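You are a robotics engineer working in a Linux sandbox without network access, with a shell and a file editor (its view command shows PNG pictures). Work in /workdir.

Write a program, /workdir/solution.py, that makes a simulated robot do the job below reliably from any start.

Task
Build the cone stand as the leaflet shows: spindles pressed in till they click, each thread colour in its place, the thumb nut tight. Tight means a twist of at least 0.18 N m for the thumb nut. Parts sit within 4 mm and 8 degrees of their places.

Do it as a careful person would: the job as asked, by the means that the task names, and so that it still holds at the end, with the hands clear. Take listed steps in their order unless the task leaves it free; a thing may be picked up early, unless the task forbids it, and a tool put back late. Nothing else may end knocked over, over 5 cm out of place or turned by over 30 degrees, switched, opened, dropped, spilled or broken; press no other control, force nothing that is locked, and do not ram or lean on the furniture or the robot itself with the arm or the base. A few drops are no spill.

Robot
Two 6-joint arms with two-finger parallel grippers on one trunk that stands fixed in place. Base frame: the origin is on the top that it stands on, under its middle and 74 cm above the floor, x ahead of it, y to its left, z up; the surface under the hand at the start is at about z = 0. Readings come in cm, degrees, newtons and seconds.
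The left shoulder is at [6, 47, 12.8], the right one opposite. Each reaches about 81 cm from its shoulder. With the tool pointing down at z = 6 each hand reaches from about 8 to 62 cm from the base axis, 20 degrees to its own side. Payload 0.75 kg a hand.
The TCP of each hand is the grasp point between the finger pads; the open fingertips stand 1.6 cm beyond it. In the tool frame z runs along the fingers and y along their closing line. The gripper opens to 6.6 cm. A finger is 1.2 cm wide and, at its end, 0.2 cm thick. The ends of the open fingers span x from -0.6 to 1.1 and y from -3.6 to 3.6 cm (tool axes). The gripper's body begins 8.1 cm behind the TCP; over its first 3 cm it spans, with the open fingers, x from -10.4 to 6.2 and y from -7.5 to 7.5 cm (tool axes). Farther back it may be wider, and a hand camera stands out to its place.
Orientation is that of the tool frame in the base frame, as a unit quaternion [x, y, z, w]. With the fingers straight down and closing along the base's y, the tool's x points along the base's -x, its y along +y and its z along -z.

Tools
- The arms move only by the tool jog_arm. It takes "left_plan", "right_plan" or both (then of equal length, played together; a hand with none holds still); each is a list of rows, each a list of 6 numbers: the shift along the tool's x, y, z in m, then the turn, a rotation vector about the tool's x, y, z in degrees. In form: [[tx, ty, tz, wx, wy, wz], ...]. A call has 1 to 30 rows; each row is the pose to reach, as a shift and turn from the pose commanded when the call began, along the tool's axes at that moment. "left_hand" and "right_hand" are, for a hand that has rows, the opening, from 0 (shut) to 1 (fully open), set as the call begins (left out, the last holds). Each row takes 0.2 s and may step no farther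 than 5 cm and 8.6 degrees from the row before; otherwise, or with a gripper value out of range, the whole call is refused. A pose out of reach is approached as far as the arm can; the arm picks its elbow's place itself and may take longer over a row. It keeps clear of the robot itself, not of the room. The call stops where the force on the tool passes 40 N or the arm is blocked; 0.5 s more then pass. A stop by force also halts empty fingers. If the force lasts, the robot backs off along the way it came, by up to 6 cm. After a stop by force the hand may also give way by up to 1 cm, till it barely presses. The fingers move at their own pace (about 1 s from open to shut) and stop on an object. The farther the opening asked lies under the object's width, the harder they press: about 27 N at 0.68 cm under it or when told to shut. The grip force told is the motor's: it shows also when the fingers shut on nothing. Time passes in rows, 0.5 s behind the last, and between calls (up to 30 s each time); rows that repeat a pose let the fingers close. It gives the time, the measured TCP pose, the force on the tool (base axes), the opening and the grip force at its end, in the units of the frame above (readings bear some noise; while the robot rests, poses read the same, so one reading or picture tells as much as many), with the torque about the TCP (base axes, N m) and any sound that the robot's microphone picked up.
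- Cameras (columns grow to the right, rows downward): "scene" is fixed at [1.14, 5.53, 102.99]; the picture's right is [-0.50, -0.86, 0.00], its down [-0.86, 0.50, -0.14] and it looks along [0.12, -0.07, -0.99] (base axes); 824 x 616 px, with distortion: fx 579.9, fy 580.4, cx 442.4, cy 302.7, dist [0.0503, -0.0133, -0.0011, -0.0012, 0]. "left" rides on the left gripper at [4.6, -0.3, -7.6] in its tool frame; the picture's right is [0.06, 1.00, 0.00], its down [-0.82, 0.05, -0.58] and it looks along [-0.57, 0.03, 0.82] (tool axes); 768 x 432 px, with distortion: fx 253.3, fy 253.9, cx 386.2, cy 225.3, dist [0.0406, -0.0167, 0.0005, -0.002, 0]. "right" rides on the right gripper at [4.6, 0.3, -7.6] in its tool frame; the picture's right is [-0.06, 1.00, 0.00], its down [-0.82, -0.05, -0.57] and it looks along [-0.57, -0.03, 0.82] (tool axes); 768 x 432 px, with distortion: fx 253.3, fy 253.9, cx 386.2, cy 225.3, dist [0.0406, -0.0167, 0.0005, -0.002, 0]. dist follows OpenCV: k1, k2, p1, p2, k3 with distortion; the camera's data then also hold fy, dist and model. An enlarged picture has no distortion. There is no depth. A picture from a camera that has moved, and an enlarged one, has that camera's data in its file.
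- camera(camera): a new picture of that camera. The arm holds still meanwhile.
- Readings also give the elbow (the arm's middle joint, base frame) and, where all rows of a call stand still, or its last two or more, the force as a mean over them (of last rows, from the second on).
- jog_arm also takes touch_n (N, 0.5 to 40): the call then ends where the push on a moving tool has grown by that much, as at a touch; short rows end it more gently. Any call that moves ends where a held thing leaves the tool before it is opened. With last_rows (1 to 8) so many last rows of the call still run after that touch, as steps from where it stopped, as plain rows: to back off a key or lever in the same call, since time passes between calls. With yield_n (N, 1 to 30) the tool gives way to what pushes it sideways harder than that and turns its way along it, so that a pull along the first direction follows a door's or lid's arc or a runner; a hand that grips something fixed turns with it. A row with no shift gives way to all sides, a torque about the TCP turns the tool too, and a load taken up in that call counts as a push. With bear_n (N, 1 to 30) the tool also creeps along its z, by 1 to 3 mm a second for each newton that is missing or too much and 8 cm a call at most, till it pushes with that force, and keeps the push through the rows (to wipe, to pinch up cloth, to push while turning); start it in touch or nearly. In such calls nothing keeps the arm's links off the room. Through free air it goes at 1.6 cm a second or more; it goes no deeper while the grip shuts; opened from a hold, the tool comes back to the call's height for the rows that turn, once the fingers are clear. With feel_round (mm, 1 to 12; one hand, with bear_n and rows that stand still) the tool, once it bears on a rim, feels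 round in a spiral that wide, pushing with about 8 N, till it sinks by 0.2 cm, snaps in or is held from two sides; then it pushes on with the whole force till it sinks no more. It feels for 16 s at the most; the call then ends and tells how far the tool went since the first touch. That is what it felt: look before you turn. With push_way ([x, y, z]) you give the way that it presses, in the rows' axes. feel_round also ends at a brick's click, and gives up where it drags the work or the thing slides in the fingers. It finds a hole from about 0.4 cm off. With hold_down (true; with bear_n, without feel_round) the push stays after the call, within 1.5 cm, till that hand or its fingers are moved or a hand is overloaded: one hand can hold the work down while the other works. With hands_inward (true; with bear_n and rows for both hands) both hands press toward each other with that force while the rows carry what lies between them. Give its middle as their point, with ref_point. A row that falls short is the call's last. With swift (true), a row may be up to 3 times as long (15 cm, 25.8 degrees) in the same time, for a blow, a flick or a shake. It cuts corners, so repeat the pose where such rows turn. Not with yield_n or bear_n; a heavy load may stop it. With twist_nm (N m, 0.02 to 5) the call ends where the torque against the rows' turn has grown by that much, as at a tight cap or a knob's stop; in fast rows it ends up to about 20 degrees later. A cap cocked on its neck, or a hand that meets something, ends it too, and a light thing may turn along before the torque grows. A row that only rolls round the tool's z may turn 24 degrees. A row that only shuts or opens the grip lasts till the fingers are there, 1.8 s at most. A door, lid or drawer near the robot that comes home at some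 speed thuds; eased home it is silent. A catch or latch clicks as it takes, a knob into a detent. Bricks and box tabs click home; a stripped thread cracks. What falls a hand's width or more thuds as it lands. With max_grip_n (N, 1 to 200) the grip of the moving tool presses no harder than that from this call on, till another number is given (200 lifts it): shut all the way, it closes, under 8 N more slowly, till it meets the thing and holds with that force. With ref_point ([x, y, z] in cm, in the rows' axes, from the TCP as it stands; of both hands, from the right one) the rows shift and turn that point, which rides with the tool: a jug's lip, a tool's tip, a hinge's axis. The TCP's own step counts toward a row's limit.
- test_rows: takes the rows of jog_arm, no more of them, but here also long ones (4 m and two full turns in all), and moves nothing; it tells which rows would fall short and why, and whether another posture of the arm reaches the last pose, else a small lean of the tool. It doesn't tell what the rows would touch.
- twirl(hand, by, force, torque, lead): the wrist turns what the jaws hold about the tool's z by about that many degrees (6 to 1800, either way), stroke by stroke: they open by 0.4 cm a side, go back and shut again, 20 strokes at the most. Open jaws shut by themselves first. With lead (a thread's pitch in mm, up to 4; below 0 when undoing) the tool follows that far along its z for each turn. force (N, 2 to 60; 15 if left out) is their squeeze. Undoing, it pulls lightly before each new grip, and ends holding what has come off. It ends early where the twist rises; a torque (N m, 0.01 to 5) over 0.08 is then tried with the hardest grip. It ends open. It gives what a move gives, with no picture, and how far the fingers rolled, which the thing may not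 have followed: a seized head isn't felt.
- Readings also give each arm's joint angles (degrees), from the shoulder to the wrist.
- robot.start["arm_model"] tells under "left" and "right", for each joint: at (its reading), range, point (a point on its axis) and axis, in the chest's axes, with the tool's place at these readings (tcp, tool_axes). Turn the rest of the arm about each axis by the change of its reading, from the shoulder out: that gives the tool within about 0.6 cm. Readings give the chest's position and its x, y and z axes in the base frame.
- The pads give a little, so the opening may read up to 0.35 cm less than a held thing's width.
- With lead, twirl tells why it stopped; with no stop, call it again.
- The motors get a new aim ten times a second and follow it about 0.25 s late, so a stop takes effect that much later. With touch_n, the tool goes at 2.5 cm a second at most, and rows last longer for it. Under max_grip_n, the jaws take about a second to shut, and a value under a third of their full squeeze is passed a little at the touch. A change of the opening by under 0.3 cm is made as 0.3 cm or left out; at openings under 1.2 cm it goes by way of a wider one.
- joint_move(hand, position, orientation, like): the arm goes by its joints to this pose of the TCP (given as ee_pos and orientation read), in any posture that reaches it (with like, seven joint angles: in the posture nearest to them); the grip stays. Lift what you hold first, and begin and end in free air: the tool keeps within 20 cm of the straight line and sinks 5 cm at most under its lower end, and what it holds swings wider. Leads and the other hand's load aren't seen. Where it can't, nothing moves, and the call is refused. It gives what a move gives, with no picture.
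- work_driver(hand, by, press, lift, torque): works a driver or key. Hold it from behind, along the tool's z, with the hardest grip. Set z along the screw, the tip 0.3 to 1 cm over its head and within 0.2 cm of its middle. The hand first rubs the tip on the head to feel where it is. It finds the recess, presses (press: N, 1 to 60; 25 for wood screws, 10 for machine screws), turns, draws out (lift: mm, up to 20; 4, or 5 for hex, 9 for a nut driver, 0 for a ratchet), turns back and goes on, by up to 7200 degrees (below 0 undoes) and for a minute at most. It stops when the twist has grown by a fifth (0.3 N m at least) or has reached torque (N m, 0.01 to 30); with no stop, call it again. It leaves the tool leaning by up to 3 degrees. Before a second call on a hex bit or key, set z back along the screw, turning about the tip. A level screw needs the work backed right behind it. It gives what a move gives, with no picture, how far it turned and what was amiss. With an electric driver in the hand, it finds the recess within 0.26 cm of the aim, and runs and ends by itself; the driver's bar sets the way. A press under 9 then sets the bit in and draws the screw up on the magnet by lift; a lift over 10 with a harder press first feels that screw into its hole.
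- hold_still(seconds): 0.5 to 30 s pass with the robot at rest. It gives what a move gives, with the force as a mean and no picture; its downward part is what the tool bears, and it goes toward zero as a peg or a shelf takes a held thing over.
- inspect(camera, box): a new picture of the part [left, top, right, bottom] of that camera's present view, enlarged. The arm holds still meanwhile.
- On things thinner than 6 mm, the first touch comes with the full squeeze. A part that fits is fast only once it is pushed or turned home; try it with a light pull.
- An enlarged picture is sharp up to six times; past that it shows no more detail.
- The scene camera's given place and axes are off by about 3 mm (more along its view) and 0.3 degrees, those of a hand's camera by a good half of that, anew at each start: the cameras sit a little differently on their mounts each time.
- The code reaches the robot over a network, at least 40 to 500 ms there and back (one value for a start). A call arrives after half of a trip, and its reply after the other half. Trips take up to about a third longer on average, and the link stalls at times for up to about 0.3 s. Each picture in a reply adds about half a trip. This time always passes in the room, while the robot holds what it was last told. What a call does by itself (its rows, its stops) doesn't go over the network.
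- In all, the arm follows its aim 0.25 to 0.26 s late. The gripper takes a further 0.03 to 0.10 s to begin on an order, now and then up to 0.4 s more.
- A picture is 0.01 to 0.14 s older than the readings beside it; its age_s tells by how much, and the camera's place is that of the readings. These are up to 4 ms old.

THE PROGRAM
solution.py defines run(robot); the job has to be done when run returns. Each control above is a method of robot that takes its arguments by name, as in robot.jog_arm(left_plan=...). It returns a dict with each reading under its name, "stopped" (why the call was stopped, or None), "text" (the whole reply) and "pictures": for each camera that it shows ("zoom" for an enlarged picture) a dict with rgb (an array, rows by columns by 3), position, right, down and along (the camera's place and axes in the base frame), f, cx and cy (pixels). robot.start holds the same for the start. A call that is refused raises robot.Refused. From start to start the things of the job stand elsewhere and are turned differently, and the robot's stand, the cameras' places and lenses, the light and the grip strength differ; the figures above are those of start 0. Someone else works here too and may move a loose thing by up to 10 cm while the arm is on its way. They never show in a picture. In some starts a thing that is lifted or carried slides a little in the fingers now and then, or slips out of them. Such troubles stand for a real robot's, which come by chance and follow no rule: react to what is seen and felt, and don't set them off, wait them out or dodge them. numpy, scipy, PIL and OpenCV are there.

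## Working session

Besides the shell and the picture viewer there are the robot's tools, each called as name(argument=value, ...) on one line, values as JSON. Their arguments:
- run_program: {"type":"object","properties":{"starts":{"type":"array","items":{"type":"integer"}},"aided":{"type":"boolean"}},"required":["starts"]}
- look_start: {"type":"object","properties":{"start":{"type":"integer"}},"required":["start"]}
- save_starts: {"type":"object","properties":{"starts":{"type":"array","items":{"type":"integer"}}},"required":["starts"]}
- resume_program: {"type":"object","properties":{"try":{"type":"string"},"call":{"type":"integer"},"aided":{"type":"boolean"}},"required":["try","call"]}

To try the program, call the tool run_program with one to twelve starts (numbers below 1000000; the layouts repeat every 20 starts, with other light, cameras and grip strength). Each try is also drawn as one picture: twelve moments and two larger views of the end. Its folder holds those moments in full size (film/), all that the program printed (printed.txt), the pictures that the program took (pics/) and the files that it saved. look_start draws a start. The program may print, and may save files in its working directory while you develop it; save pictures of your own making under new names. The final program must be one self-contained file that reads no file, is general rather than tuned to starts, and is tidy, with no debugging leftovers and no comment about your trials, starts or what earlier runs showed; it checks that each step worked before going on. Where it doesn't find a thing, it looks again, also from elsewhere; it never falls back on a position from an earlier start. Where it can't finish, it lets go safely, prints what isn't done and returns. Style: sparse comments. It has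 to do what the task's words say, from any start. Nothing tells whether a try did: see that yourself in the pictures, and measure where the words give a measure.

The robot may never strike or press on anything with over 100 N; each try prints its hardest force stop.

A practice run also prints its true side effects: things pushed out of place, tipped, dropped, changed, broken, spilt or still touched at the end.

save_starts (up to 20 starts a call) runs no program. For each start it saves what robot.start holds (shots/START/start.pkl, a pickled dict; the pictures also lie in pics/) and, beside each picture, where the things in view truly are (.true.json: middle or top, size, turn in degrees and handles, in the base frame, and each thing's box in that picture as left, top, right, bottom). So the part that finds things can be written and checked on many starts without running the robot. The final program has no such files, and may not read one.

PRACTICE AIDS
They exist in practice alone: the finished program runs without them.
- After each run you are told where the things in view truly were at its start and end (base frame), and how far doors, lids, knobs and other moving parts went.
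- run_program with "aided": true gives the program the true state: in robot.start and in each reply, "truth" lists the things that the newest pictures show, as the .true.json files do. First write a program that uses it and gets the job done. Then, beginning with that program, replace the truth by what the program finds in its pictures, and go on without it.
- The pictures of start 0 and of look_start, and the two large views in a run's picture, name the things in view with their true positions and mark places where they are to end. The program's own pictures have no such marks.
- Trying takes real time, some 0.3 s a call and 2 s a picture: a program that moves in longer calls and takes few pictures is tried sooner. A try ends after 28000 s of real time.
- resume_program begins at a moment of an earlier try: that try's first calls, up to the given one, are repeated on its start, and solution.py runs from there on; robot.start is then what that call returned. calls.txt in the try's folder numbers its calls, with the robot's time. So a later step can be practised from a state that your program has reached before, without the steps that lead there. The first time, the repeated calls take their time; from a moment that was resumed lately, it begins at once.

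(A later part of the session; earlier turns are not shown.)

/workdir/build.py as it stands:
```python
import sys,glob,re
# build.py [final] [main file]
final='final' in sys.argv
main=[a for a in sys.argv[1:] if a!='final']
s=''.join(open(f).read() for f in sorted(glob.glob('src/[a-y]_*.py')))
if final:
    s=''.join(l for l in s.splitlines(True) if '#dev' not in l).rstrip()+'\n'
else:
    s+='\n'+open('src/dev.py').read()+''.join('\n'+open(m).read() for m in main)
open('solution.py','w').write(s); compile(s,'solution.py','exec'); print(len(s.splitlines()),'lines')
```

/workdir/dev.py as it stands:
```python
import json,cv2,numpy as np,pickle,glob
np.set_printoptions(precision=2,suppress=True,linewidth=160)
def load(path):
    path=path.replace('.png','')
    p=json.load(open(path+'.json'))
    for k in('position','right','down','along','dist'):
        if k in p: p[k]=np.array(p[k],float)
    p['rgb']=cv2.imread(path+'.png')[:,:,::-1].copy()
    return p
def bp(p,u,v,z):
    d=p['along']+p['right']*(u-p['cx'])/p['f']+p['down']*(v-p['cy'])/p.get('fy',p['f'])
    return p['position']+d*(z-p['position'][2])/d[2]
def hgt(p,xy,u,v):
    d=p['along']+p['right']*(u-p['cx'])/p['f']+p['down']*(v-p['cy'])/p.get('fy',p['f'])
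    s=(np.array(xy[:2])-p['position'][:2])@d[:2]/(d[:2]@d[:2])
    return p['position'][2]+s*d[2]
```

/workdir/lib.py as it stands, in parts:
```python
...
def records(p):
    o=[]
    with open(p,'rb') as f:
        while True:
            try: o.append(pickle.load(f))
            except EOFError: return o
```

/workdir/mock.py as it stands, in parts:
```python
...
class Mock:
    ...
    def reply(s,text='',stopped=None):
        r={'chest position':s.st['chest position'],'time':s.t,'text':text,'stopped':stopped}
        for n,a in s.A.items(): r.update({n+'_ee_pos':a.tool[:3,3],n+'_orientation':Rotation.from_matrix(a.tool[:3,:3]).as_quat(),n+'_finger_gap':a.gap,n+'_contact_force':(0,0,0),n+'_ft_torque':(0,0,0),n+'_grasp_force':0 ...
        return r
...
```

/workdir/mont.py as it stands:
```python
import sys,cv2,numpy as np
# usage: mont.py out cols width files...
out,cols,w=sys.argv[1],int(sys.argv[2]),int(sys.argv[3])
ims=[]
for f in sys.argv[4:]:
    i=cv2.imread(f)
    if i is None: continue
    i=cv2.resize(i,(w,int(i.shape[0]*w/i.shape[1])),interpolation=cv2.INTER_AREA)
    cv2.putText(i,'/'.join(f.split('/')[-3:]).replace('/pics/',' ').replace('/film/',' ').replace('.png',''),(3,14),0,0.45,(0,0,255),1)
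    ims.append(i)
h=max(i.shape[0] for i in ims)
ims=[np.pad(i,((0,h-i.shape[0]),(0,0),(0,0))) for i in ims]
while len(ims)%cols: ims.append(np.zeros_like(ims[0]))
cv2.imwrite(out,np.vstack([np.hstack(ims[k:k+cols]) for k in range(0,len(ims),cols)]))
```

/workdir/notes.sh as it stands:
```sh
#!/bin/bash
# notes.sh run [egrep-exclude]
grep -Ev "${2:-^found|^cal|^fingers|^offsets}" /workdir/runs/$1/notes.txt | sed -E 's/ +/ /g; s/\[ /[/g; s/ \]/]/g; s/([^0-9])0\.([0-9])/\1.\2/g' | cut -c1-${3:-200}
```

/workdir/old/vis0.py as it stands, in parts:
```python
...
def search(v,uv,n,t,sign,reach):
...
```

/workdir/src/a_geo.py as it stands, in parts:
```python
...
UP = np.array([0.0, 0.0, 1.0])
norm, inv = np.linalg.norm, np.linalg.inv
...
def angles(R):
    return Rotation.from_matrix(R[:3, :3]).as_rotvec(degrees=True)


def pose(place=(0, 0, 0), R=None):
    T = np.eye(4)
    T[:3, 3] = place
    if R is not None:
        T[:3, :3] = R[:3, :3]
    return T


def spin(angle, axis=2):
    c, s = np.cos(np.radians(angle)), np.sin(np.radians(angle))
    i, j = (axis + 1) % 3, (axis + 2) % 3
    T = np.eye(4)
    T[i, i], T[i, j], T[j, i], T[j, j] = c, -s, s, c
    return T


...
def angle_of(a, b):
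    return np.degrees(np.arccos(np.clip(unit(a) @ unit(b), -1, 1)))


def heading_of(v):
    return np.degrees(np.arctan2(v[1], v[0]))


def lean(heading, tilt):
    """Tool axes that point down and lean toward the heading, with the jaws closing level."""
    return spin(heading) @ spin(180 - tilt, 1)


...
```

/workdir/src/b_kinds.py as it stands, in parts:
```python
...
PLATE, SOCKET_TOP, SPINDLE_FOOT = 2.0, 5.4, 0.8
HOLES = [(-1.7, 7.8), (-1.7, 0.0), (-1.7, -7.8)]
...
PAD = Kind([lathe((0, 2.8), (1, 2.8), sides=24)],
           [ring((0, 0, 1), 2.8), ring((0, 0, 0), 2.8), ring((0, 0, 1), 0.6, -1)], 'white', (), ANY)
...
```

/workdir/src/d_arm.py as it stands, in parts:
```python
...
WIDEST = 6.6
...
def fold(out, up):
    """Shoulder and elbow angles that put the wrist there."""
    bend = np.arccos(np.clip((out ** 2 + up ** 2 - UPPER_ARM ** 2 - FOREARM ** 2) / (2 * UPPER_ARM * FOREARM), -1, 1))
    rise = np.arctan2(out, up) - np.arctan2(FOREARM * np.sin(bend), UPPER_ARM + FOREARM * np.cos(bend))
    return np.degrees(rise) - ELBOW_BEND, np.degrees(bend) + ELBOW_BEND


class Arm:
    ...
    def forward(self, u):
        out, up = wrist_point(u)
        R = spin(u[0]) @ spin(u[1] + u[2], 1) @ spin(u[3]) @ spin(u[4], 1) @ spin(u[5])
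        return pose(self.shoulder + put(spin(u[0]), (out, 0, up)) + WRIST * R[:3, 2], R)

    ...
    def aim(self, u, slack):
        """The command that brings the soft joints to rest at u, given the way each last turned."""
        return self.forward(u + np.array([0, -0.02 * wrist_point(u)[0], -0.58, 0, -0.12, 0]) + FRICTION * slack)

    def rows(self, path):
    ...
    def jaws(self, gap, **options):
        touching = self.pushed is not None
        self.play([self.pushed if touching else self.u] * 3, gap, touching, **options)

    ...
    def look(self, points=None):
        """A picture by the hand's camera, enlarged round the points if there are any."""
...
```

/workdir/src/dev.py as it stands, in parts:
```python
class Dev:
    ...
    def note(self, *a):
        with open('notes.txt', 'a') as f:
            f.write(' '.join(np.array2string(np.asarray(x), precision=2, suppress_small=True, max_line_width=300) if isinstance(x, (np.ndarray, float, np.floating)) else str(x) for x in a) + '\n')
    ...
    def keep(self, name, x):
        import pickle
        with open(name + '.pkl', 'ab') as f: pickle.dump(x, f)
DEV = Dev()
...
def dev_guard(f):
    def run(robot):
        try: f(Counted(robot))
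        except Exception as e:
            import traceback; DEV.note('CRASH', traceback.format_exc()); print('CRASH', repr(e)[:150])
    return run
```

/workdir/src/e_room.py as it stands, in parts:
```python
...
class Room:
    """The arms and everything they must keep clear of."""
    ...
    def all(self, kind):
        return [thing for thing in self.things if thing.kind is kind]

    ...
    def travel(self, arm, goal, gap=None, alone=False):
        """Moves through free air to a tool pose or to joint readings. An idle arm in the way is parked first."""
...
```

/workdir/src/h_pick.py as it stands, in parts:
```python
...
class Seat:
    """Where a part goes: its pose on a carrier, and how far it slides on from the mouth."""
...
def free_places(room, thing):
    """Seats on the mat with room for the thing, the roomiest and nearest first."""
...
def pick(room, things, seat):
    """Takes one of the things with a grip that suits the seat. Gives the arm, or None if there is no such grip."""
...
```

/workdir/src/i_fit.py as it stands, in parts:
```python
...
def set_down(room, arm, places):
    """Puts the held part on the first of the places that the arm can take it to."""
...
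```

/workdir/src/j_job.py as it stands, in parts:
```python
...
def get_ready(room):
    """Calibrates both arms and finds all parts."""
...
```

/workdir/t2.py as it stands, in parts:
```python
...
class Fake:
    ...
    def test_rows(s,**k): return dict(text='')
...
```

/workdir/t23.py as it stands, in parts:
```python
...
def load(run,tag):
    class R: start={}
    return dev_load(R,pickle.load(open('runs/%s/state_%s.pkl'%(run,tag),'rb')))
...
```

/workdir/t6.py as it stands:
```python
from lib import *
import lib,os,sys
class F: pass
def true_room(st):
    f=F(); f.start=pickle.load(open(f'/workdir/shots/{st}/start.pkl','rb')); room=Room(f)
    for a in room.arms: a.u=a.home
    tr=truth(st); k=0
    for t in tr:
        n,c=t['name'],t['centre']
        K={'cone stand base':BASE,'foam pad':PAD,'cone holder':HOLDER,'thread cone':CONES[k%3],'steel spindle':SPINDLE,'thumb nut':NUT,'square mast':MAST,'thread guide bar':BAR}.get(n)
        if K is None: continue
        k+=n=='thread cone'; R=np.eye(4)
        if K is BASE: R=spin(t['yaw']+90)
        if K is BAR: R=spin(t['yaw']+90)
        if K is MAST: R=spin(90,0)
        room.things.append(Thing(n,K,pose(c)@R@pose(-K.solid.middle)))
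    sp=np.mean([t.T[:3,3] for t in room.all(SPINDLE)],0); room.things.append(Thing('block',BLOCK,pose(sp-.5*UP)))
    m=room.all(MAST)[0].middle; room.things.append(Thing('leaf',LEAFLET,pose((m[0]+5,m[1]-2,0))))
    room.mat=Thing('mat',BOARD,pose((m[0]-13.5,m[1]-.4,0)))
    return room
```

```bash
cd /workdir; python3 - <<E
import pickle,json,glob,numpy as np
s=pickle.load(open('shots/118/start.pkl','rb'))
for h in ('left','right'):
    m=s['arm_model'][h]; print(h,m['range'],m['at'])
print(s['arm_model']['right']['point'])
for n in range(100,120):
    T={}
    for f in glob.glob('shots/%d/pics/*.true.json'%n)+glob.glob('shots/%d/*.true.json'%n):
        d=json.load(open(f)); d=d if isinstance(d,list) else d.get('things',d)
        for t in d: T[(t['name'],tuple(t.get('centre') or t.get('top') or ()))]=t
    print(n,[(k[0][-6:],k[1],t.get('tilt')) for k,t in T.items() if k[0].split()[-1] in ('holder','pad','nut','cone') and (k[1][0]<17 or abs(k[1][1])>37)])
E
cat t21.py; cat lib.py | head -40; cat t23.py
```

```text
left [[-175.0, 175.0], [-104.0, 70.0], [0.0, 0.0], [2.0, 178.0], [-175.0, 175.0], [-105.0, 126.0], [-175.0, 175.0]] [62.4, 33.86, 0.0, 33.56, 0.05, 113.92, 62.07]
right [[-175.0, 175.0], [-104.0, 70.0], [0.0, 0.0], [2.0, 178.0], [-175.0, 175.0], [-105.0, 126.0], [-175.0, 175.0]] [49.67, 4.59, 0.0, 71.86, 0.1, 104.66, 49.26]
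[[6.0, -47.0, -4.8], [6.0, -47.0, 0.0], [6.0, -47.0, 0.0], [11.39, -40.65, 29.43], [23.98, -25.82, 34.12], [30.27, -18.41, 36.46], [30.13, -18.56, 25.99]]
100 [('holder', (9.1, -15.5, 2.9), 0), ('holder', (11.7, -23.9, 2.9), 0)]
101 [('holder', (11.6, -23.2, 2.7), 14), ('holder', (13.4, -29.4, 2.9), 0), ('d cone', (32.6, -37.3, 5.4), 0)]
102 [('holder', (10.5, -32.3, 2.9), 0), ('holder', (5.2, -24.6, 2.6), 12), ('holder', (10.5, -16.2, 2.9), 0)]
103 [('holder', (11.8, -33.6, 2.3), 0)]
104 [('holder', (15.1, -16.9, 2.6), 13)]
105 [('holder', (9.5, -19.3, 2.9), 0), ('holder', (11.9, -26.8, 2.9), 0), ('holder', (14.7, -33.7, 2.5), 10)]
106 [('holder', (13.8, -14.6, 2.9), 0), ('holder', (3.6, -14.0, 2.3), 0), ('holder', (8.2, -28.1, 2.9), 0)]
107 [('holder', (13.4, -21.3, 2.9), 0), ('holder', (11.0, -32.1, 2.9), 0)]
108 [('holder', (15.4, -15.6, 2.9), 0), ('holder', (9.4, -30.2, 2.9), 0)]
109 [('holder', (13.7, -35.2, 2.7), 15), ('holder', (8.5, -16.4, 2.9), 0), ('holder', (10.9, -26.5, 2.9), 0)]
110 [('holder', (16.1, -19.3, 2.6), 11)]
111 [('holder', (11.7, -29.0, 2.9), 0), ('holder', (5.7, -19.6, 2.5), 10)]
112 [('holder', (16.9, -25.5, 2.9), 0)]
113 [('holder', (1.8, -14.9, 2.3), 0), ('holder', (14.2, -20.1, 2.9), 0), ('holder', (5.9, -26.4, 2.6), 10)]
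114 [('holder', (13.5, -17.5, 2.9), 0), ('holder', (15.9, -30.2, 2.6), 12)]
115 [('holder', (15.5, -12.4, 2.9), 0)]
116 [('holder', (9.3, -18.7, 2.9), 0), ('holder', (9.3, -25.6, 2.9), 0)]
117 [('holder', (8.1, -14.9, 2.3), 0), ('holder', (16.0, -30.6, 2.6), 13)]
118 [('holder', (-2.9, -9.7, 2.3), 0), ('holder', (4.1, -24.2, 2.3), 0)]
119 [('holder', (16.0, -22.2, 2.9), 0), ('holder', (16.7, -32.9, 2.9), 0)]
# offline: survey of the start pictures, and nut strokes
from t6 import *
for st in map(int,sys.argv[1:]):
    os.chdir('/workdir'); tr=true_room(st); f=F(); f.start=pickle.load(open(f'/workdir/shots/{st}/start.pkl','rb')); room=Room(f); os.chdir('/tmp/w')
    room.park=lambda *a:None; room.scene=lambda:View(f.start['pictures']['scene']); t0=time.time()
    try: v=find_base(room)
    except Trouble as e: print(st,e); continue
    o='%d base %s %.0f mat %s'%(st,(room.base.middle-tr.base.middle).round(1),norm(angles(room.base.T@inv(tr.base.T))),(room.mat.middle-tr.mat.middle)[:2].round(1))
    for least in (.8,.62):
        n=len(room.things); miss=survey(room,[v],least)
        for t in room.things[n:]:
            ks=CONES if t.kind in CONES else [t.kind]
            d=min([norm((t.middle-u.middle)[:2]) for u in tr.things if u.kind in ks] or [0])
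            if d>1.5 and t.kind is not LEAFLET: o+=' WRONG %s %.1f'%(t.name,d)
        o+=' | miss '+','.join(m.split()[0] if 'cone' in m and 'holder' not in m else m.split()[-1] for m in miss)
    print(o,'%.0fs'%(time.time()-t0),flush=True)
import glob,json,pickle,time
from dev import load
for _f in sorted(glob.glob('/workdir/src/[a-y]_*.py'))+['/workdir/src/dev.py']: exec(compile(open(_f).read(),_f,'exec'))
np.set_printoptions(precision=2,suppress=True,linewidth=170)
def truth(i):
    tr=json.load(open(f'shots/{i}/pics/000_scene.true.json')); return tr if isinstance(tr,list) else tr['things']
def records(p):
    o=[]
    with open(p,'rb') as f:
        while True:
            try: o.append(pickle.load(f))
            except EOFError: return o
import sys,pickle,numpy as np
from lib import *
import lib
def load(run,tag):
    class R: start={}
    return dev_load(R,pickle.load(open('runs/%s/state_%s.pkl'%(run,tag),'rb')))
def moves(run):
    f=open('runs/%s/moves.pkl'%run,'rb'); M=[]
    while True:
        try: M.append(pickle.load(f))
        except EOFError: break
    T={round(float(l.split()[1]),1):int(l.split()[0]) for l in open('runs/%s/calls.txt'%run) if l.split()[0].isdigit()}
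    return {T.get(round(m[-1]['time'],1),-1):m for m in M}
if __name__=='__main__':
    room=load('020_start100','step14'); M=moves('020_start100'); L,R=room.arms
    for c in (744,746,748,749,750):
        if c not in M: continue
        r=M[c][-1]; L.read(r); R.read(r); print(c,L.u.round(),L.force,R.force)
    for u in M[749][2][::2]:
        print(u.round(), round(room.clearance(R,u,3.9,L.cloud()),1), round(room.clearance(R,u,3.9,room.cloud(but=room.all(NUT))),1), R.tool_at(u)[:3,3].round(1))
```

```bash
cd /workdir; X='gauge|trim|^left_|^right_|^chest|^time|watch|stops so far|explore'; ./notes.sh 020_start112 "$X" 150 | grep -A14 -m1 TROUBLE;  ./notes.sh 020_start118 "$X" 150 | grep -E -A5 "TROUBLE|stopover" | head -40; python3 mont.py /tmp/m.png 2 824 shots/118/pics/*scene.png shots/113/pics/*scene.png shots/106/pics/*scene.png shots/111/pics/*scene.png
```

```text
TROUBLE Lost('the cone holder is not where it was') call 476
 TRUE trouble cone holder [32.5, 7.3, 5.9] -157. 1 [3.6, 8.1]
 TRUE trouble cone holder [32.7, -.7, 5.9] -32. 1 [3.6, 8.1]
 TRUE trouble cone holder [20.2, -43.3, 2.3] 113. 0 [.0, 4.5]
again cone holder 2 1 [.69 .59] [20.43 -43.25 2.35] [-0. .03 1.]
again cone holder 42 1 [.71 .54 .53 .4 .39 .26] [20.36 -42.97 2.83] [-0. .03 1.]
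again cone holder 12 31 [.7 .49 .46 .46 .4 .35] [20.36 -42.97 2.83] [-0. .03 1.]
again cone holder 12 31 [.57 .53 .51 .47 .43 .4] [20.36 -42.97 2.83] [-0. .03 1.]
again cone holder 42 31 [.71 .54 .48 .4 .4 .39] [20.36 -42.97 2.83] [-0. .03 1.]
again cone holder 2 1 [] [20.36 -42.97 2.83] [-0. .03 1.]
again cone holder 42 1 [.41] [20.36 -42.97 2.83] [-0. .03 1.]
again cone holder 12 31 [] [20.36 -42.97 2.83] [-0. .03 1.]
again cone holder 12 31 [.52 .49 .48 .47 .44 .41] [20.36 -42.97 2.83] [-0. .03 1.]
again cone holder 42 31 [.54 .45 .43 .43 .42 .41] [20.36 -42.97 2.83] [-0. .03 1.]
again cone holder 2 1 [.55 .46 .29] [20.36 -42.97 2.83] [-0. .03 1.]
TROUBLE Trouble('the left camera does not find the base') call 9
found base .86 [26.82 -.95 3.27] .27 [.86 .59 .46]
found leaflet .94 [51.52 -3.19 13.02] .06 [.94 .63 .54]
found guide bar .94 [12.9 -1.12 1.17] -179.75 [.94 .77 .45]
found foam pad .95 [31.29 33.09 1.03] .04 [.95 .88 .59]
found foam pad .88 [40.29 30.6 .99] 0. [.88 .59 .51]
--
TROUBLE Lost('the foam pad is not where it was') call 190
 TRUE trouble foam pad [30.5, 31.0, .9] -30. 9 [-.1, 2.0]
 TRUE trouble foam pad [25.5, 17.1, 1.1] -55. 0 [.6, 1.6]
 TRUE trouble foam pad [39.8, 29.4, 1.1] 54. 0 [.6, 1.6]
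again foam pad 2 1 [.54 .33 .31] [29.2 3.56 3.16] [-.01 .03 1.]
again foam pad 42 1 [.94 .57 .54 .41 .4 .37] [29.9 31.63 1.06] [-.03 .07 1.]
--
stopover cone holder None None
TROUBLE Lost('the cone holder is not where it was') call 400
 TRUE trouble cone holder [-2.9, -9.7, 2.3] 78. 0 [.0, 4.5]
 TRUE trouble cone holder [24.4, -2.0, 5.9] -156. 0 [3.6, 8.1]
 TRUE trouble cone holder [24.4, 5.8, 5.9] -108. 1 [3.6, 8.1]
again cone holder 2 1 [.64 .54 .29] [-3.24 -8.97 2.9] [-.02 .03 1.]
again cone holder 42 1 [.64 .49 .27 .27] [-3.26 -8.94 2.92] [-.01 .01 1.]
--
TROUBLE Lost('the cone holder is not where it was') call 411
 TRUE trouble cone holder [-2.9, -9.7, 2.3] 78. 0 [.0, 4.5]
 TRUE trouble cone holder [24.4, -2.0, 5.9] -156. 0 [3.6, 8.1]
 TRUE trouble cone holder [24.4, 5.8, 5.9] -108. 1 [3.6, 8.1]
again cone holder 2 1 [.7 .67 .64 .44] [25.8 19.85 2.16] [.66 .73 -.14]
again cone holder 42 1 [.64 .49 .28 .27] [25.8 19.85 2.16] [.66 .73 -.14]
--
TROUBLE Lost('the cone holder is not where it was') call 421
 TRUE trouble cone holder [-2.9, -9.7, 2.3] 78. 0 [.0, 4.5]
 TRUE trouble cone holder [24.4, -2.0, 5.9] -156. 0 [3.6, 8.1]
 TRUE trouble cone holder [24.4, 5.8, 5.9] -108. 1 [3.6, 8.1]
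again cone holder 2 1 [.69 .67 .64 .42] [25.92 19.73 2.14] [.6 .78 -.19]
again cone holder 42 1 [.64 .49 .29 .25] [25.92 19.73 2.14] [.6 .78 -.19]
--
stopover cone holder None None
TROUBLE Lost('the cone holder is not where it was') call 430
 TRUE trouble cone holder [-2.9, -9.7, 2.3] 78. 0 [.0, 4.5]
 TRUE trouble cone holder [24.4, -2.0, 5.9] -156. 0 [3.6, 8.1]
```

View /tmp/m.png

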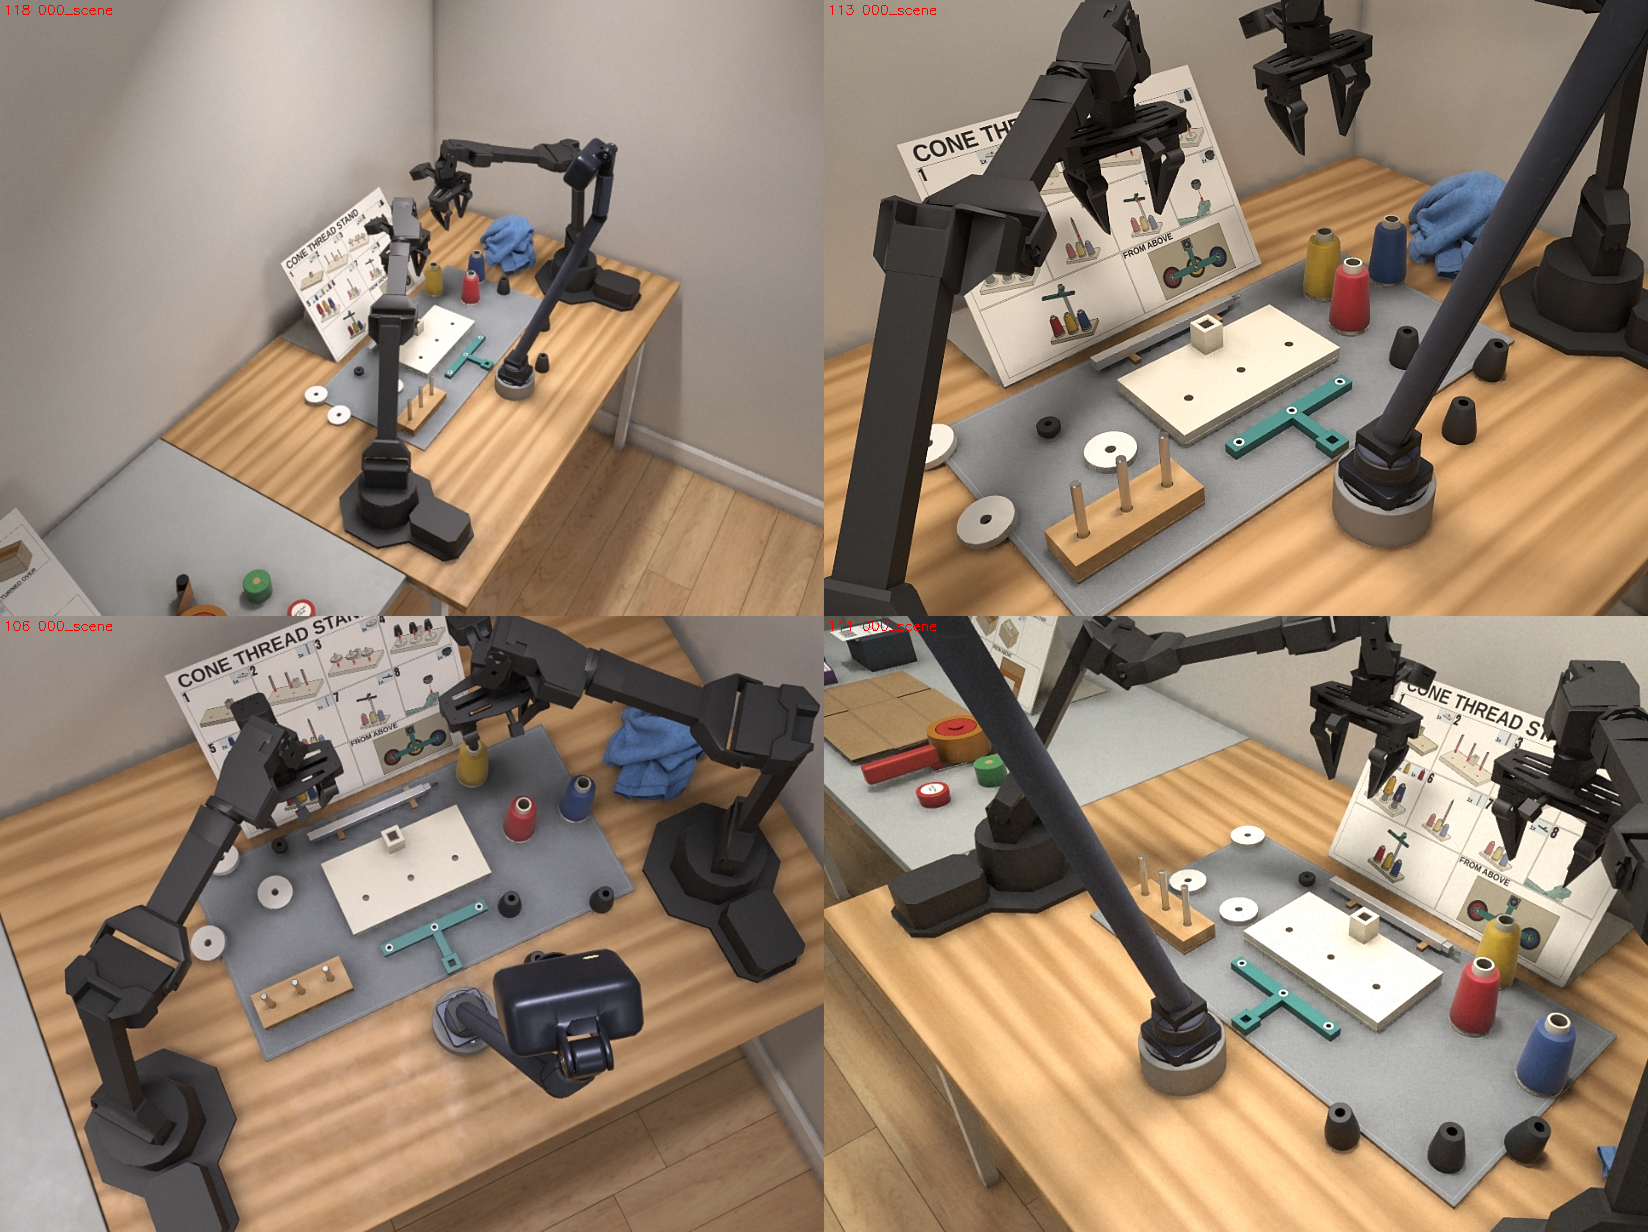

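```bash
cd /workdir; grep -l test_rows *.py old/*/*.py runs/*/solution.py 2>/dev/null | head; grep -rhE "own body|itself|falls? short|fell short" runs/*/notes.txt runs/*/printed.txt 2>/dev/null | sed -E 's/[0-9]+/N/g' | cut -c1-260 | sort | uniq -c | sort -rn | head -12; grep -rE "own body|itself" runs/*/notes.txt runs/*/printed.txt 2>/dev/null | cut -c1-330 | head -8; ls; cat t6.py | head -50
```

```text
m_data.py
t2.py
runs/005_start1/solution.py
runs/005_start12/solution.py
runs/005_start14/solution.py
runs/005_start17/solution.py
runs/005_start18/solution.py
runs/005_start19/solution.py
runs/005_start3/solution.py
runs/005_start4/solution.py
      1 left hand would fall short: row N (row N: the arm is stretched; short by N.N cm and N.N degrees; no clear posture reaches the last pose from here)
build.py
dev.py
ed.py
lib.py
m_all.py
m_data.py
m_exp.py
m_job.py
m_osc.py
m_plain.py
m_probe.py
m_top.py
mk.sh
mn.sh
mock.py
mont.py
mv.py
notes.sh
old
pics
resume.py
runs
shots
solution.py
src
start0
t1.py
t10.py
t11.py
t12.py
t13.py
t14.py
t15.py
t16.py
t17.py
t18.py
t19.py
t2.py
t20.py
t21.py
t22.py
t23.py
t3.py
t4.py
t5.py
t6.py
t6b.py
t7.py
t8.py
t9.py
view
from lib import *
import lib,os,sys
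class F: pass
def true_room(st):
    f=F(); f.start=pickle.load(open(f'/workdir/shots/{st}/start.pkl','rb')); room=Room(f)
    for a in room.arms: a.u=a.home
    tr=truth(st); k=0
    for t in tr:
        n,c=t['name'],t['centre']
        K={'cone stand base':BASE,'foam pad':PAD,'cone holder':HOLDER,'thread cone':CONES[k%3],'steel spindle':SPINDLE,'thumb nut':NUT,'square mast':MAST,'thread guide bar':BAR}.get(n)
        if K is None: continue
        k+=n=='thread cone'; R=np.eye(4)
        if K is BASE: R=spin(t['yaw']+90)
        if K is BAR: R=spin(t['yaw']+90)
        if K is MAST: R=spin(90,0)
        room.things.append(Thing(n,K,pose(c)@R@pose(-K.solid.middle)))
    sp=np.mean([t.T[:3,3] for t in room.all(SPINDLE)],0); room.things.append(Thing('block',BLOCK,pose(sp-.5*UP)))
    m=room.all(MAST)[0].middle; room.things.append(Thing('leaf',LEAFLET,pose((m[0]+5,m[1]-2,0))))
    room.mat=Thing('mat',BOARD,pose((m[0]-13.5,m[1]-.4,0)))
    return room
```

```bash
cd /workdir; cat m_data.py | head -70; grep -rhE "fall short|clear|robot" runs/005*/printed.txt runs/005*/*.txt 2>/dev/null | sed -E 's/[0-9]+/N/g' | cut -c1-250 | sort | uniq -c | sort -rn | head; cat t2.py | head -30; ls runs/005_start1
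```

```text
def from_truth(room, tr):
    o = []
    for t in tr:
        n, c, z = t['name'], t['centre'], t['foot_top_z']
        K = {'cone stand base': BASE, 'foam pad': PAD, 'cone holder': HOLDER, 'thread cone': CONES[0], 'steel spindle': SPINDLE, 'thumb nut': NUT, 'square mast': MAST, 'thread guide bar': BAR}.get(n)
        if K is None: continue
        R = np.eye(4)
        if K is BASE: R = spin((t['yaw'] + 180) % 180 - 90)
        if K is BAR: R = spin((t['yaw'] + 180) % 180 + 90)
        if K is MAST: R = spin(90, 0)
        o.append(Thing(n, K, pose(c) @ R @ pose(-K.solid.middle)))
    return o

def run(robot):
    room = Room(robot)
    L, R = room.arms
    for arm in room.arms:
        room.park(arm)
    r = robot.camera(camera='scene'); v = View(r['pictures']['scene'])
    DEV.keep('scene', r)
    room.things = from_truth(room, r['truth'])
    base = [t for t in room.things if t.kind is BASE][0]
    best = []
    for a in (0, 180):
        T = scan(v, BASE, [base.T @ spin(a)], 3, step=.5)[0][1]
        D, (m,) = align([(v, edges_in(v, BASE, T, []), lambda D: inv(v.T) @ T @ D[0])], [(1, 1, .01, .01, .01, 3)], (1.2, .8, .5, .3, .3))
        best.append((m.mean(), T @ D[0]))
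    T0 = base.T; base.T = max(best, key=lambda b: b[0])[1]
    DEV.note('base', [b[0] for b in best], base.T[:3, 3] - T0[:3, 3], angles(base.T), angles(T0))
    room.things.append(Thing('leaflet', LEAFLET, pose((base.T[0, 3] + 15, base.T[1, 3], 0))))
    for y in (-20, 20):
        DEV.keep('scene', robot.inspect(camera='scene', box=zoom_box(v, box((5, 50), (y - 18, y + 18), (0,))) or [0, 0, 400, 300]))
    for arm in room.arms:
        calibrate(room, arm, base)
        kinds = (SPINDLE, PAD, NUT, BAR) if arm is L else (HOLDER, CONES[0], MAST)
        for K in kinds:
            t = [t for t in room.things if t.kind is K]
            if not t: continue
            t = t[0]; top = t.middle + UP * (K.solid.high[2] / 2 if K is not MAST else 0)
            T = sighting(arm, top, heading_of(top - arm.shoulder), 20, 15 if K not in (BAR, MAST) else 22, 16)
            u = arm.joints_for(T)
            if not arm.reaches(u) or room.clearance(arm, u, 6.6, room.cloud(arm)) < 1:
                DEV.note('skip', t.name, u); continue
            try: room.travel(arm, T)
            except Trouble as e:
                DEV.note(e); continue
            view = arm.look(put(t.T, box((-4, 4), (-4, 4), (0, K.solid.high[2]))) if K not in (BAR, MAST) else None)
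            DEV.keep('looks', (arm.name, t.name, t.T, view.rgb, view.T, view.f, view.centre, view.distortion, arm.tool, arm.u))
            if K in (PAD, HOLDER):
                for k in range(3):
                    G = pose((.3 * (k - 1), .2 * (1 - k), -1.0 + .3 * k)) @ T
                    arm.slide(G); e = [G[:3, 3] - arm.tool[:3, 3]]
                    for j in range(3):
                        arm.play([arm.joints_for(G)] * 2); e.append(G[:3, 3] - arm.tool[:3, 3])
                    DEV.note('settle', np.ravel(e))
        room.park(arm)
    print(robot.test_rows(left_plan=[[0, 0, .01, 0, 0, 0], [-.9, 0, 0, 0, 0, 0]])['text'][:400])
      3 left hand out of reach, approached as far as the arm can: row N (row N: the arm would meet the robot's body; short by N.N cm and N.N degrees)
      2 left hand would fall short: row N (row N: the arm is stretched; short by N.N cm and N.N degrees; no clear posture reaches the last pose from here)
from lib import *
exec(open('m_data.py').read())
class Fake:
    def __init__(s,i):
        s.start=pickle.load(open(f'shots/{i}/start.pkl','rb')); s.i=i; s.r=dict(s.start); s.r['stopped']=None; s.r['text']=''; s.n=0;s.rows=0
        s.T={h:pose(s.r[h+'_ee_pos'],Rotation.from_quat(s.r[h+'_orientation']).as_matrix()) for h in('left','right')}
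        s.X={h:inv(s.T[h])@View(s.start['pictures'][h]).T for h in s.T}
    def jog_arm(s,**k):
        s.n+=1
        for h in s.T:
            if h+'_plan' in k:
                P=[np.eye(4)]+[pose(np.array(r[:3])*100,turn(r[3:])) for r in k[h+'_plan']]; s.rows+=len(P)-1
                assert len(P)<=31
                for A,B in zip(P,P[1:]): assert norm(A[:3,3]-B[:3,3])<5 and norm(angles(inv(A)@B))<8.6,(norm(A[:3,3]-B[:3,3]),norm(angles(inv(A)@B)))
                s.T[h]=s.T[h]@P[-1]; s.r[h+'_ee_pos']=s.T[h][:3,3]; s.r[h+'_orientation']=Rotation.from_matrix(s.T[h][:3,:3]).as_quat()
        return dict(s.r)
    def camera(s,camera):
        p=dict(s.start['pictures'][camera])
        if camera!='scene':
            T=s.T[camera]@s.X[camera]; p.update(position=T[:3,3],right=T[:3,0],down=T[:3,1],along=T[:3,2])
        return dict(pictures={camera:p,'zoom':p},truth=truth(s.i))
    def inspect(s,camera,box): return s.camera(camera)
    def test_rows(s,**k): return dict(text='')
import os; os.makedirs('/tmp/w',exist_ok=True)
def find_camera(room,arm,view,base,slack,_f=find_camera):
    T=view.T.copy(); _f(room,arm,view,base,slack); return T,np.ones(100,bool)
import lib; lib.find_camera=find_camera
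for i in (0,3,17):
    os.chdir('/workdir'); f=Fake(i); tr=truth(i); f.camera_=f.camera
    globals()['truth']=(lambda tr,old:lambda j:tr if j==i else old(j))(tr,truth)
calls.txt
f001_cal_0.jpg
f002_cal_0.jpg
f003_cal_0.jpg
f004_cal_0.jpg
f005_cal_0.jpg
f006_cal_0.jpg
f007_cal_0.jpg
film
film.png
moves.pkl
notes.txt
pics
printed.txt
scene.pkl
solution.py
```

```bash
cd /workdir; cat > m_body.py <<'E'
import re
def run(robot):
    room = Room(robot); L, R = room.arms
    for arm in room.arms: room.travel(arm, arm.home, WIDEST)
    for arm in (R, L):
      for out, up in product((22, 30, 38, 46, 54), (0, 8, 18, 30, 42)) if arm is R else ((38, 8), (46, 18)):
        if norm((out, up)) > 59: continue
        res = []
        for head, tilt in ((0, 0), (90, 30), (90, 55), (0, 40), (180, 30), (-90, 35)):
            s, e = fold(out, up)
            Rr = lean(-head * arm.side, tilt)
            M = spin(-s - e, 1) @ Rr
            w = [heading_of(M[:2, 2]), angle_of(M[:3, 2], UP), heading_of((-M[2, 0], M[2, 1]))]
            W = np.r_[30, 50, np.arange(64, 118, 2)]
            back = inv(arm.aim(arm.u, arm.slack)); rows = []
            for x in W:
                c = back @ arm.forward(np.r_[-x * arm.side, s, e, w]); rows.append((c[:3, 3] / 100).tolist() + angles(c).tolist())
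            try: t = robot.test_rows(**{arm.name + '_plan': rows})['text']
            except robot.Refused as x: t = str(x)
            DEV.keep('body', (arm.name, out, up, head, tilt, w, W, t))
    get_ready(room)
    seat = Seat(room.base, pose((*HOLES[1], PLATE)), 7)
    arm = pick(room, room.all(PAD), seat)
    for n in (6, 10, 15, 22, 200):
        arm.jaws(0, max_grip_n=n); arm.look(arm.held.corners)
        DEV.note('PAD', n, arm.gap, arm.reply[arm.name + '_grasp_force'])
    set_down(room, arm, free_places(room, arm.held)); arm.look()
run = dev_guard(run)
E
python3 build.py m_body.py
```

```text
2011 lines
```

run_program(starts=[119], aided=true)

```text
start 119: the program ran to its end; ended at 163 s after 199 calls; force stops 0; side effects: none; picture: runs/021_start119/film.png
truly, at the start (base frame, cm): cone stand base middle [33.2, -2.7, 3.3], turned -91.0 degrees; foam pad middle [46.3, 24.3, 1.0], turned -27.0 degrees; cone holder middle [16.0, -22.2, 2.9], turned 57.0 degrees; thread cone middle [32.1, -19.7, 5.4], turned -161.0 degrees; foam pad middle [29.2, 16.3, 1.1], turned -90.0 degrees; cone holder middle [23.5, -26.6, 2.9], turned -74.0 degrees; thread cone middle [43.1, -21.1, 5.4], turned -80.0 degrees; foam pad middle [35.5, 29.9, 1.1], turned -144.0 degrees; cone holder middle [16.7, -32.9, 2.9], turned 153.0 degrees; thread cone middle [30.5, -32.6, 5.4], turned 174.0 degrees; square mast middle [42.7, -1.7, 2.0], turned 14.0 degrees; thread guide bar middle [17.2, -2.2, 1.2], turned 90.0 degrees; steel spindle middle [19.7, 25.3, 5.4], turned 90.0 degrees; steel spindle middle [19.7, 20.5, 5.4], turned 90.0 degrees; steel spindle middle [19.7, 15.7, 5.4], turned 90.0 degrees; thumb nut middle [35.8, 13.5, 1.4], turned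 -105.0 degrees
truly, at the end (base frame, cm): cone stand base middle [33.2, -2.7, 3.3], turned -91.0 degrees; foam pad middle [41.1, 21.2, 1.1], turned -43.0 degrees; cone holder middle [16.0, -22.2, 2.9], turned 57.0 degrees; thread cone middle [32.1, -19.7, 5.4], turned -161.0 degrees; foam pad middle [29.2, 16.3, 1.1], turned -90.0 degrees; cone holder middle [23.5, -26.6, 2.9], turned -74.0 degrees; thread cone middle [43.1, -21.1, 5.4], turned -80.0 degrees; foam pad middle [35.5, 29.9, 1.1], turned -144.0 degrees; cone holder middle [16.7, -32.9, 2.9], turned 153.0 degrees; thread cone middle [30.5, -32.6, 5.4], turned 174.0 degrees; square mast middle [42.7, -1.7, 2.0], turned 14.0 degrees; thread guide bar middle [17.2, -2.2, 1.2], turned 90.0 degrees; steel spindle middle [19.7, 25.3, 5.4], turned 90.0 degrees; steel spindle middle [19.7, 20.5, 5.4], turned 90.0 degrees; steel spindle middle [19.7, 15.7, 5.4], turned 90.0 degrees; thumb nut middle [35.8, 13.5, 1.4], turned -105.0 degrees
```

```bash
cd /workdir; grep -E "PAD|grip|CRASH" runs/021_start119/notes.txt; python3 - <<E
from lib import *
import re
B=records('runs/021_start119/body.pkl'); print(B[1][-1][:500]); last=None
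for n,out,up,head,tilt,w,W,t in B:
    if (n,out,up)!=last: print(); print(n,out,up,end=': '); last=(n,out,up)
    m=re.search(r'fall short: rows? ([^(]*)\((.*)',t)
    if not m: print('ok'if 'short' not in t else t[:60],end=' | '); continue
    rows=re.findall(r'\d+',m[1]); print('/'.join(str(W[int(r)-1]) for r in rows[:1]+rows[1:][-1:]), re.sub(r'row \d+: (the arm )?','',m[2]).replace("would meet the robot's ",'')[:12],end=' | ')
E
ls runs/021_start119/pics | tail -8
```

```text
grip foam pad 5.25 5.6 [ 0.09  0.06 -0.05] 4.
PAD 6 5.25 4.2
PAD 10 5.15 8.
PAD 15 5.06 13.2
PAD 22 4.96 19.9
PAD 200 4.9 25.8
right hand would fall short: row 10, 11, 12, 13, 14, 15, 16, 17, 18, 19, 20, 21, 22, 23, 24, 25, 26, 27, 28, 29 (row 10: the arm would meet the robot's body; short by 0.5 cm and 1.0 degrees; no clear posture reaches the last pose from here)

right 22 0: 78/116 body; short  | 78/116 body; short  | 78/116 body; short  | 78/116 body; short  | 30/116 joint 6 at i | 78/116 body; short  | 
right 22 8: 78/116 body; short  | 78/116 body; short  | 78/116 body; short  | 78/116 body; short  | 30/116 body; short  | 78/116 body; short  | 
right 22 18: 78/116 body; short  | 78/116 body; short  | 78/116 body; short  | 78/116 body; short  | 30/116 joint 6 at i | 78/116 body; short  | 
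right 22 30: 78/116 body; short  | 78/116 body; short  | 78/116 body; short  | 78/116 body; short  | 30/116 joint 6 at i | 78/116 body; short  | 
right 22 42: 78/116 body; short  | 78/116 body; short  | 78/116 body; short  | 78/116 body; short  | 30/116 joint 5 at i | 78/116 body; short  | 
right 30 0: 78/116 body; short  | 78/116 body; short  | 78/116 body; short  | 78/116 body; short  | 30/116 joint 6 at i | 78/116 body; short  | 
right 30 8: 78/116 body; short  | 78/116 body; short  | 78/116 body; short  | 78/116 body; short  | 30/116 joint 6 at i | 78/116 body; short  | 
right 30 18: 78/116 body; short  | 78/116 body; short  | 78/116 body; short  | 78/116 body; short  | 30/116 joint 6 at i | 78/116 body; short  | 
right 30 30: 78/116 body; short  | 78/116 body; short  | 78/116 body; short  | 78/116 body; short  | 30/116 joint 6 at i | 78/116 body; short  | 
right 30 42: 78/116 body; short  | 78/116 body; short  | 78/116 body; short  | 78/116 body; short  | 30/116 joint 5 at i | 78/116 body; short  | 
right 38 0: 78/116 body; short  | 78/116 body; short  | 72/116 body; short  | 78/116 body; short  | 30/116 joint 6 at i | 78/116 body; short  | 
right 38 8: 78/116 body; short  | 78/116 body; short  | 72/116 body; short  | 78/116 body; short  | 30/116 joint 6 at i | 78/116 body; short  | 
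right 38 18: 78/116 body; short  | 78/116 body; short  | 78/116 body; short  | 78/116 body; short  | 30/116 joint 6 at i | 78/116 body; short  | 
right 38 30: 78/116 body; short  | 78/116 body; short  | 78/116 body; short  | 78/116 body; short  | 30/116 joint 6 at i | 78/116 body; short  | 
right 38 42: 78/116 body; short  | 78/116 body; short  | 78/116 body; short  | 78/116 body; short  | 30/116 joint 5 at i | 78/116 body; short  | 
right 46 0: 78/116 body; short  | 76/116 body; short  | 72/116 body; short  | 78/116 body; short  | 30/116 joint 6 at i | 78/116 body; short  | 
right 46 8: 78/116 body; short  | 78/116 body; short  | 72/116 body; short  | 78/116 body; short  | 30/116 joint 6 at i | 78/116 body; short  | 
right 46 18: 78/116 body; short  | 78/116 body; short  | 78/116 body; short  | 78/116 body; short  | 30/116 joint 6 at i | 78/116 body; short  | 
right 46 30: 78/116 body; short  | 78/116 body; short  | 78/116 body; short  | 78/116 body; short  | 30/116 joint 5 at i | 78/116 body; short  | 
right 54 0: 78/116 body; short  | 78/116 body; short  | 76/116 body; short  | 78/116 body; short  | 30/116 joint 6 at i | 78/116 body; short  | 
right 54 8: 78/116 body; short  | 78/116 body; short  | 78/116 body; short  | 78/116 body; short  | 30/116 joint 6 at i | 78/116 body; short  | 
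right 54 18: 78/116 body; short  | 78/116 body; short  | 78/116 body; short  | 78/116 body; short  | 30/116 joint 6 at i | 78/116 body; short  | 
left 38 8: 78/116 body; short  | 78/116 body; short  | 72/116 body; short  | 78/116 body; short  | 30/116 joint 6 at i | 78/116 body; short  | 
left 46 18: 78/116 body; short  | 78/116 body; short  | 78/116 body; short  | 78/116 body; short  | 30/116 joint 6 at i | 78/116 body; short  | 204_zoom.json
204_zoom.png
206_zoom.json
206_zoom.png
208_zoom.json
208_zoom.png
221_left.json
221_left.png
```

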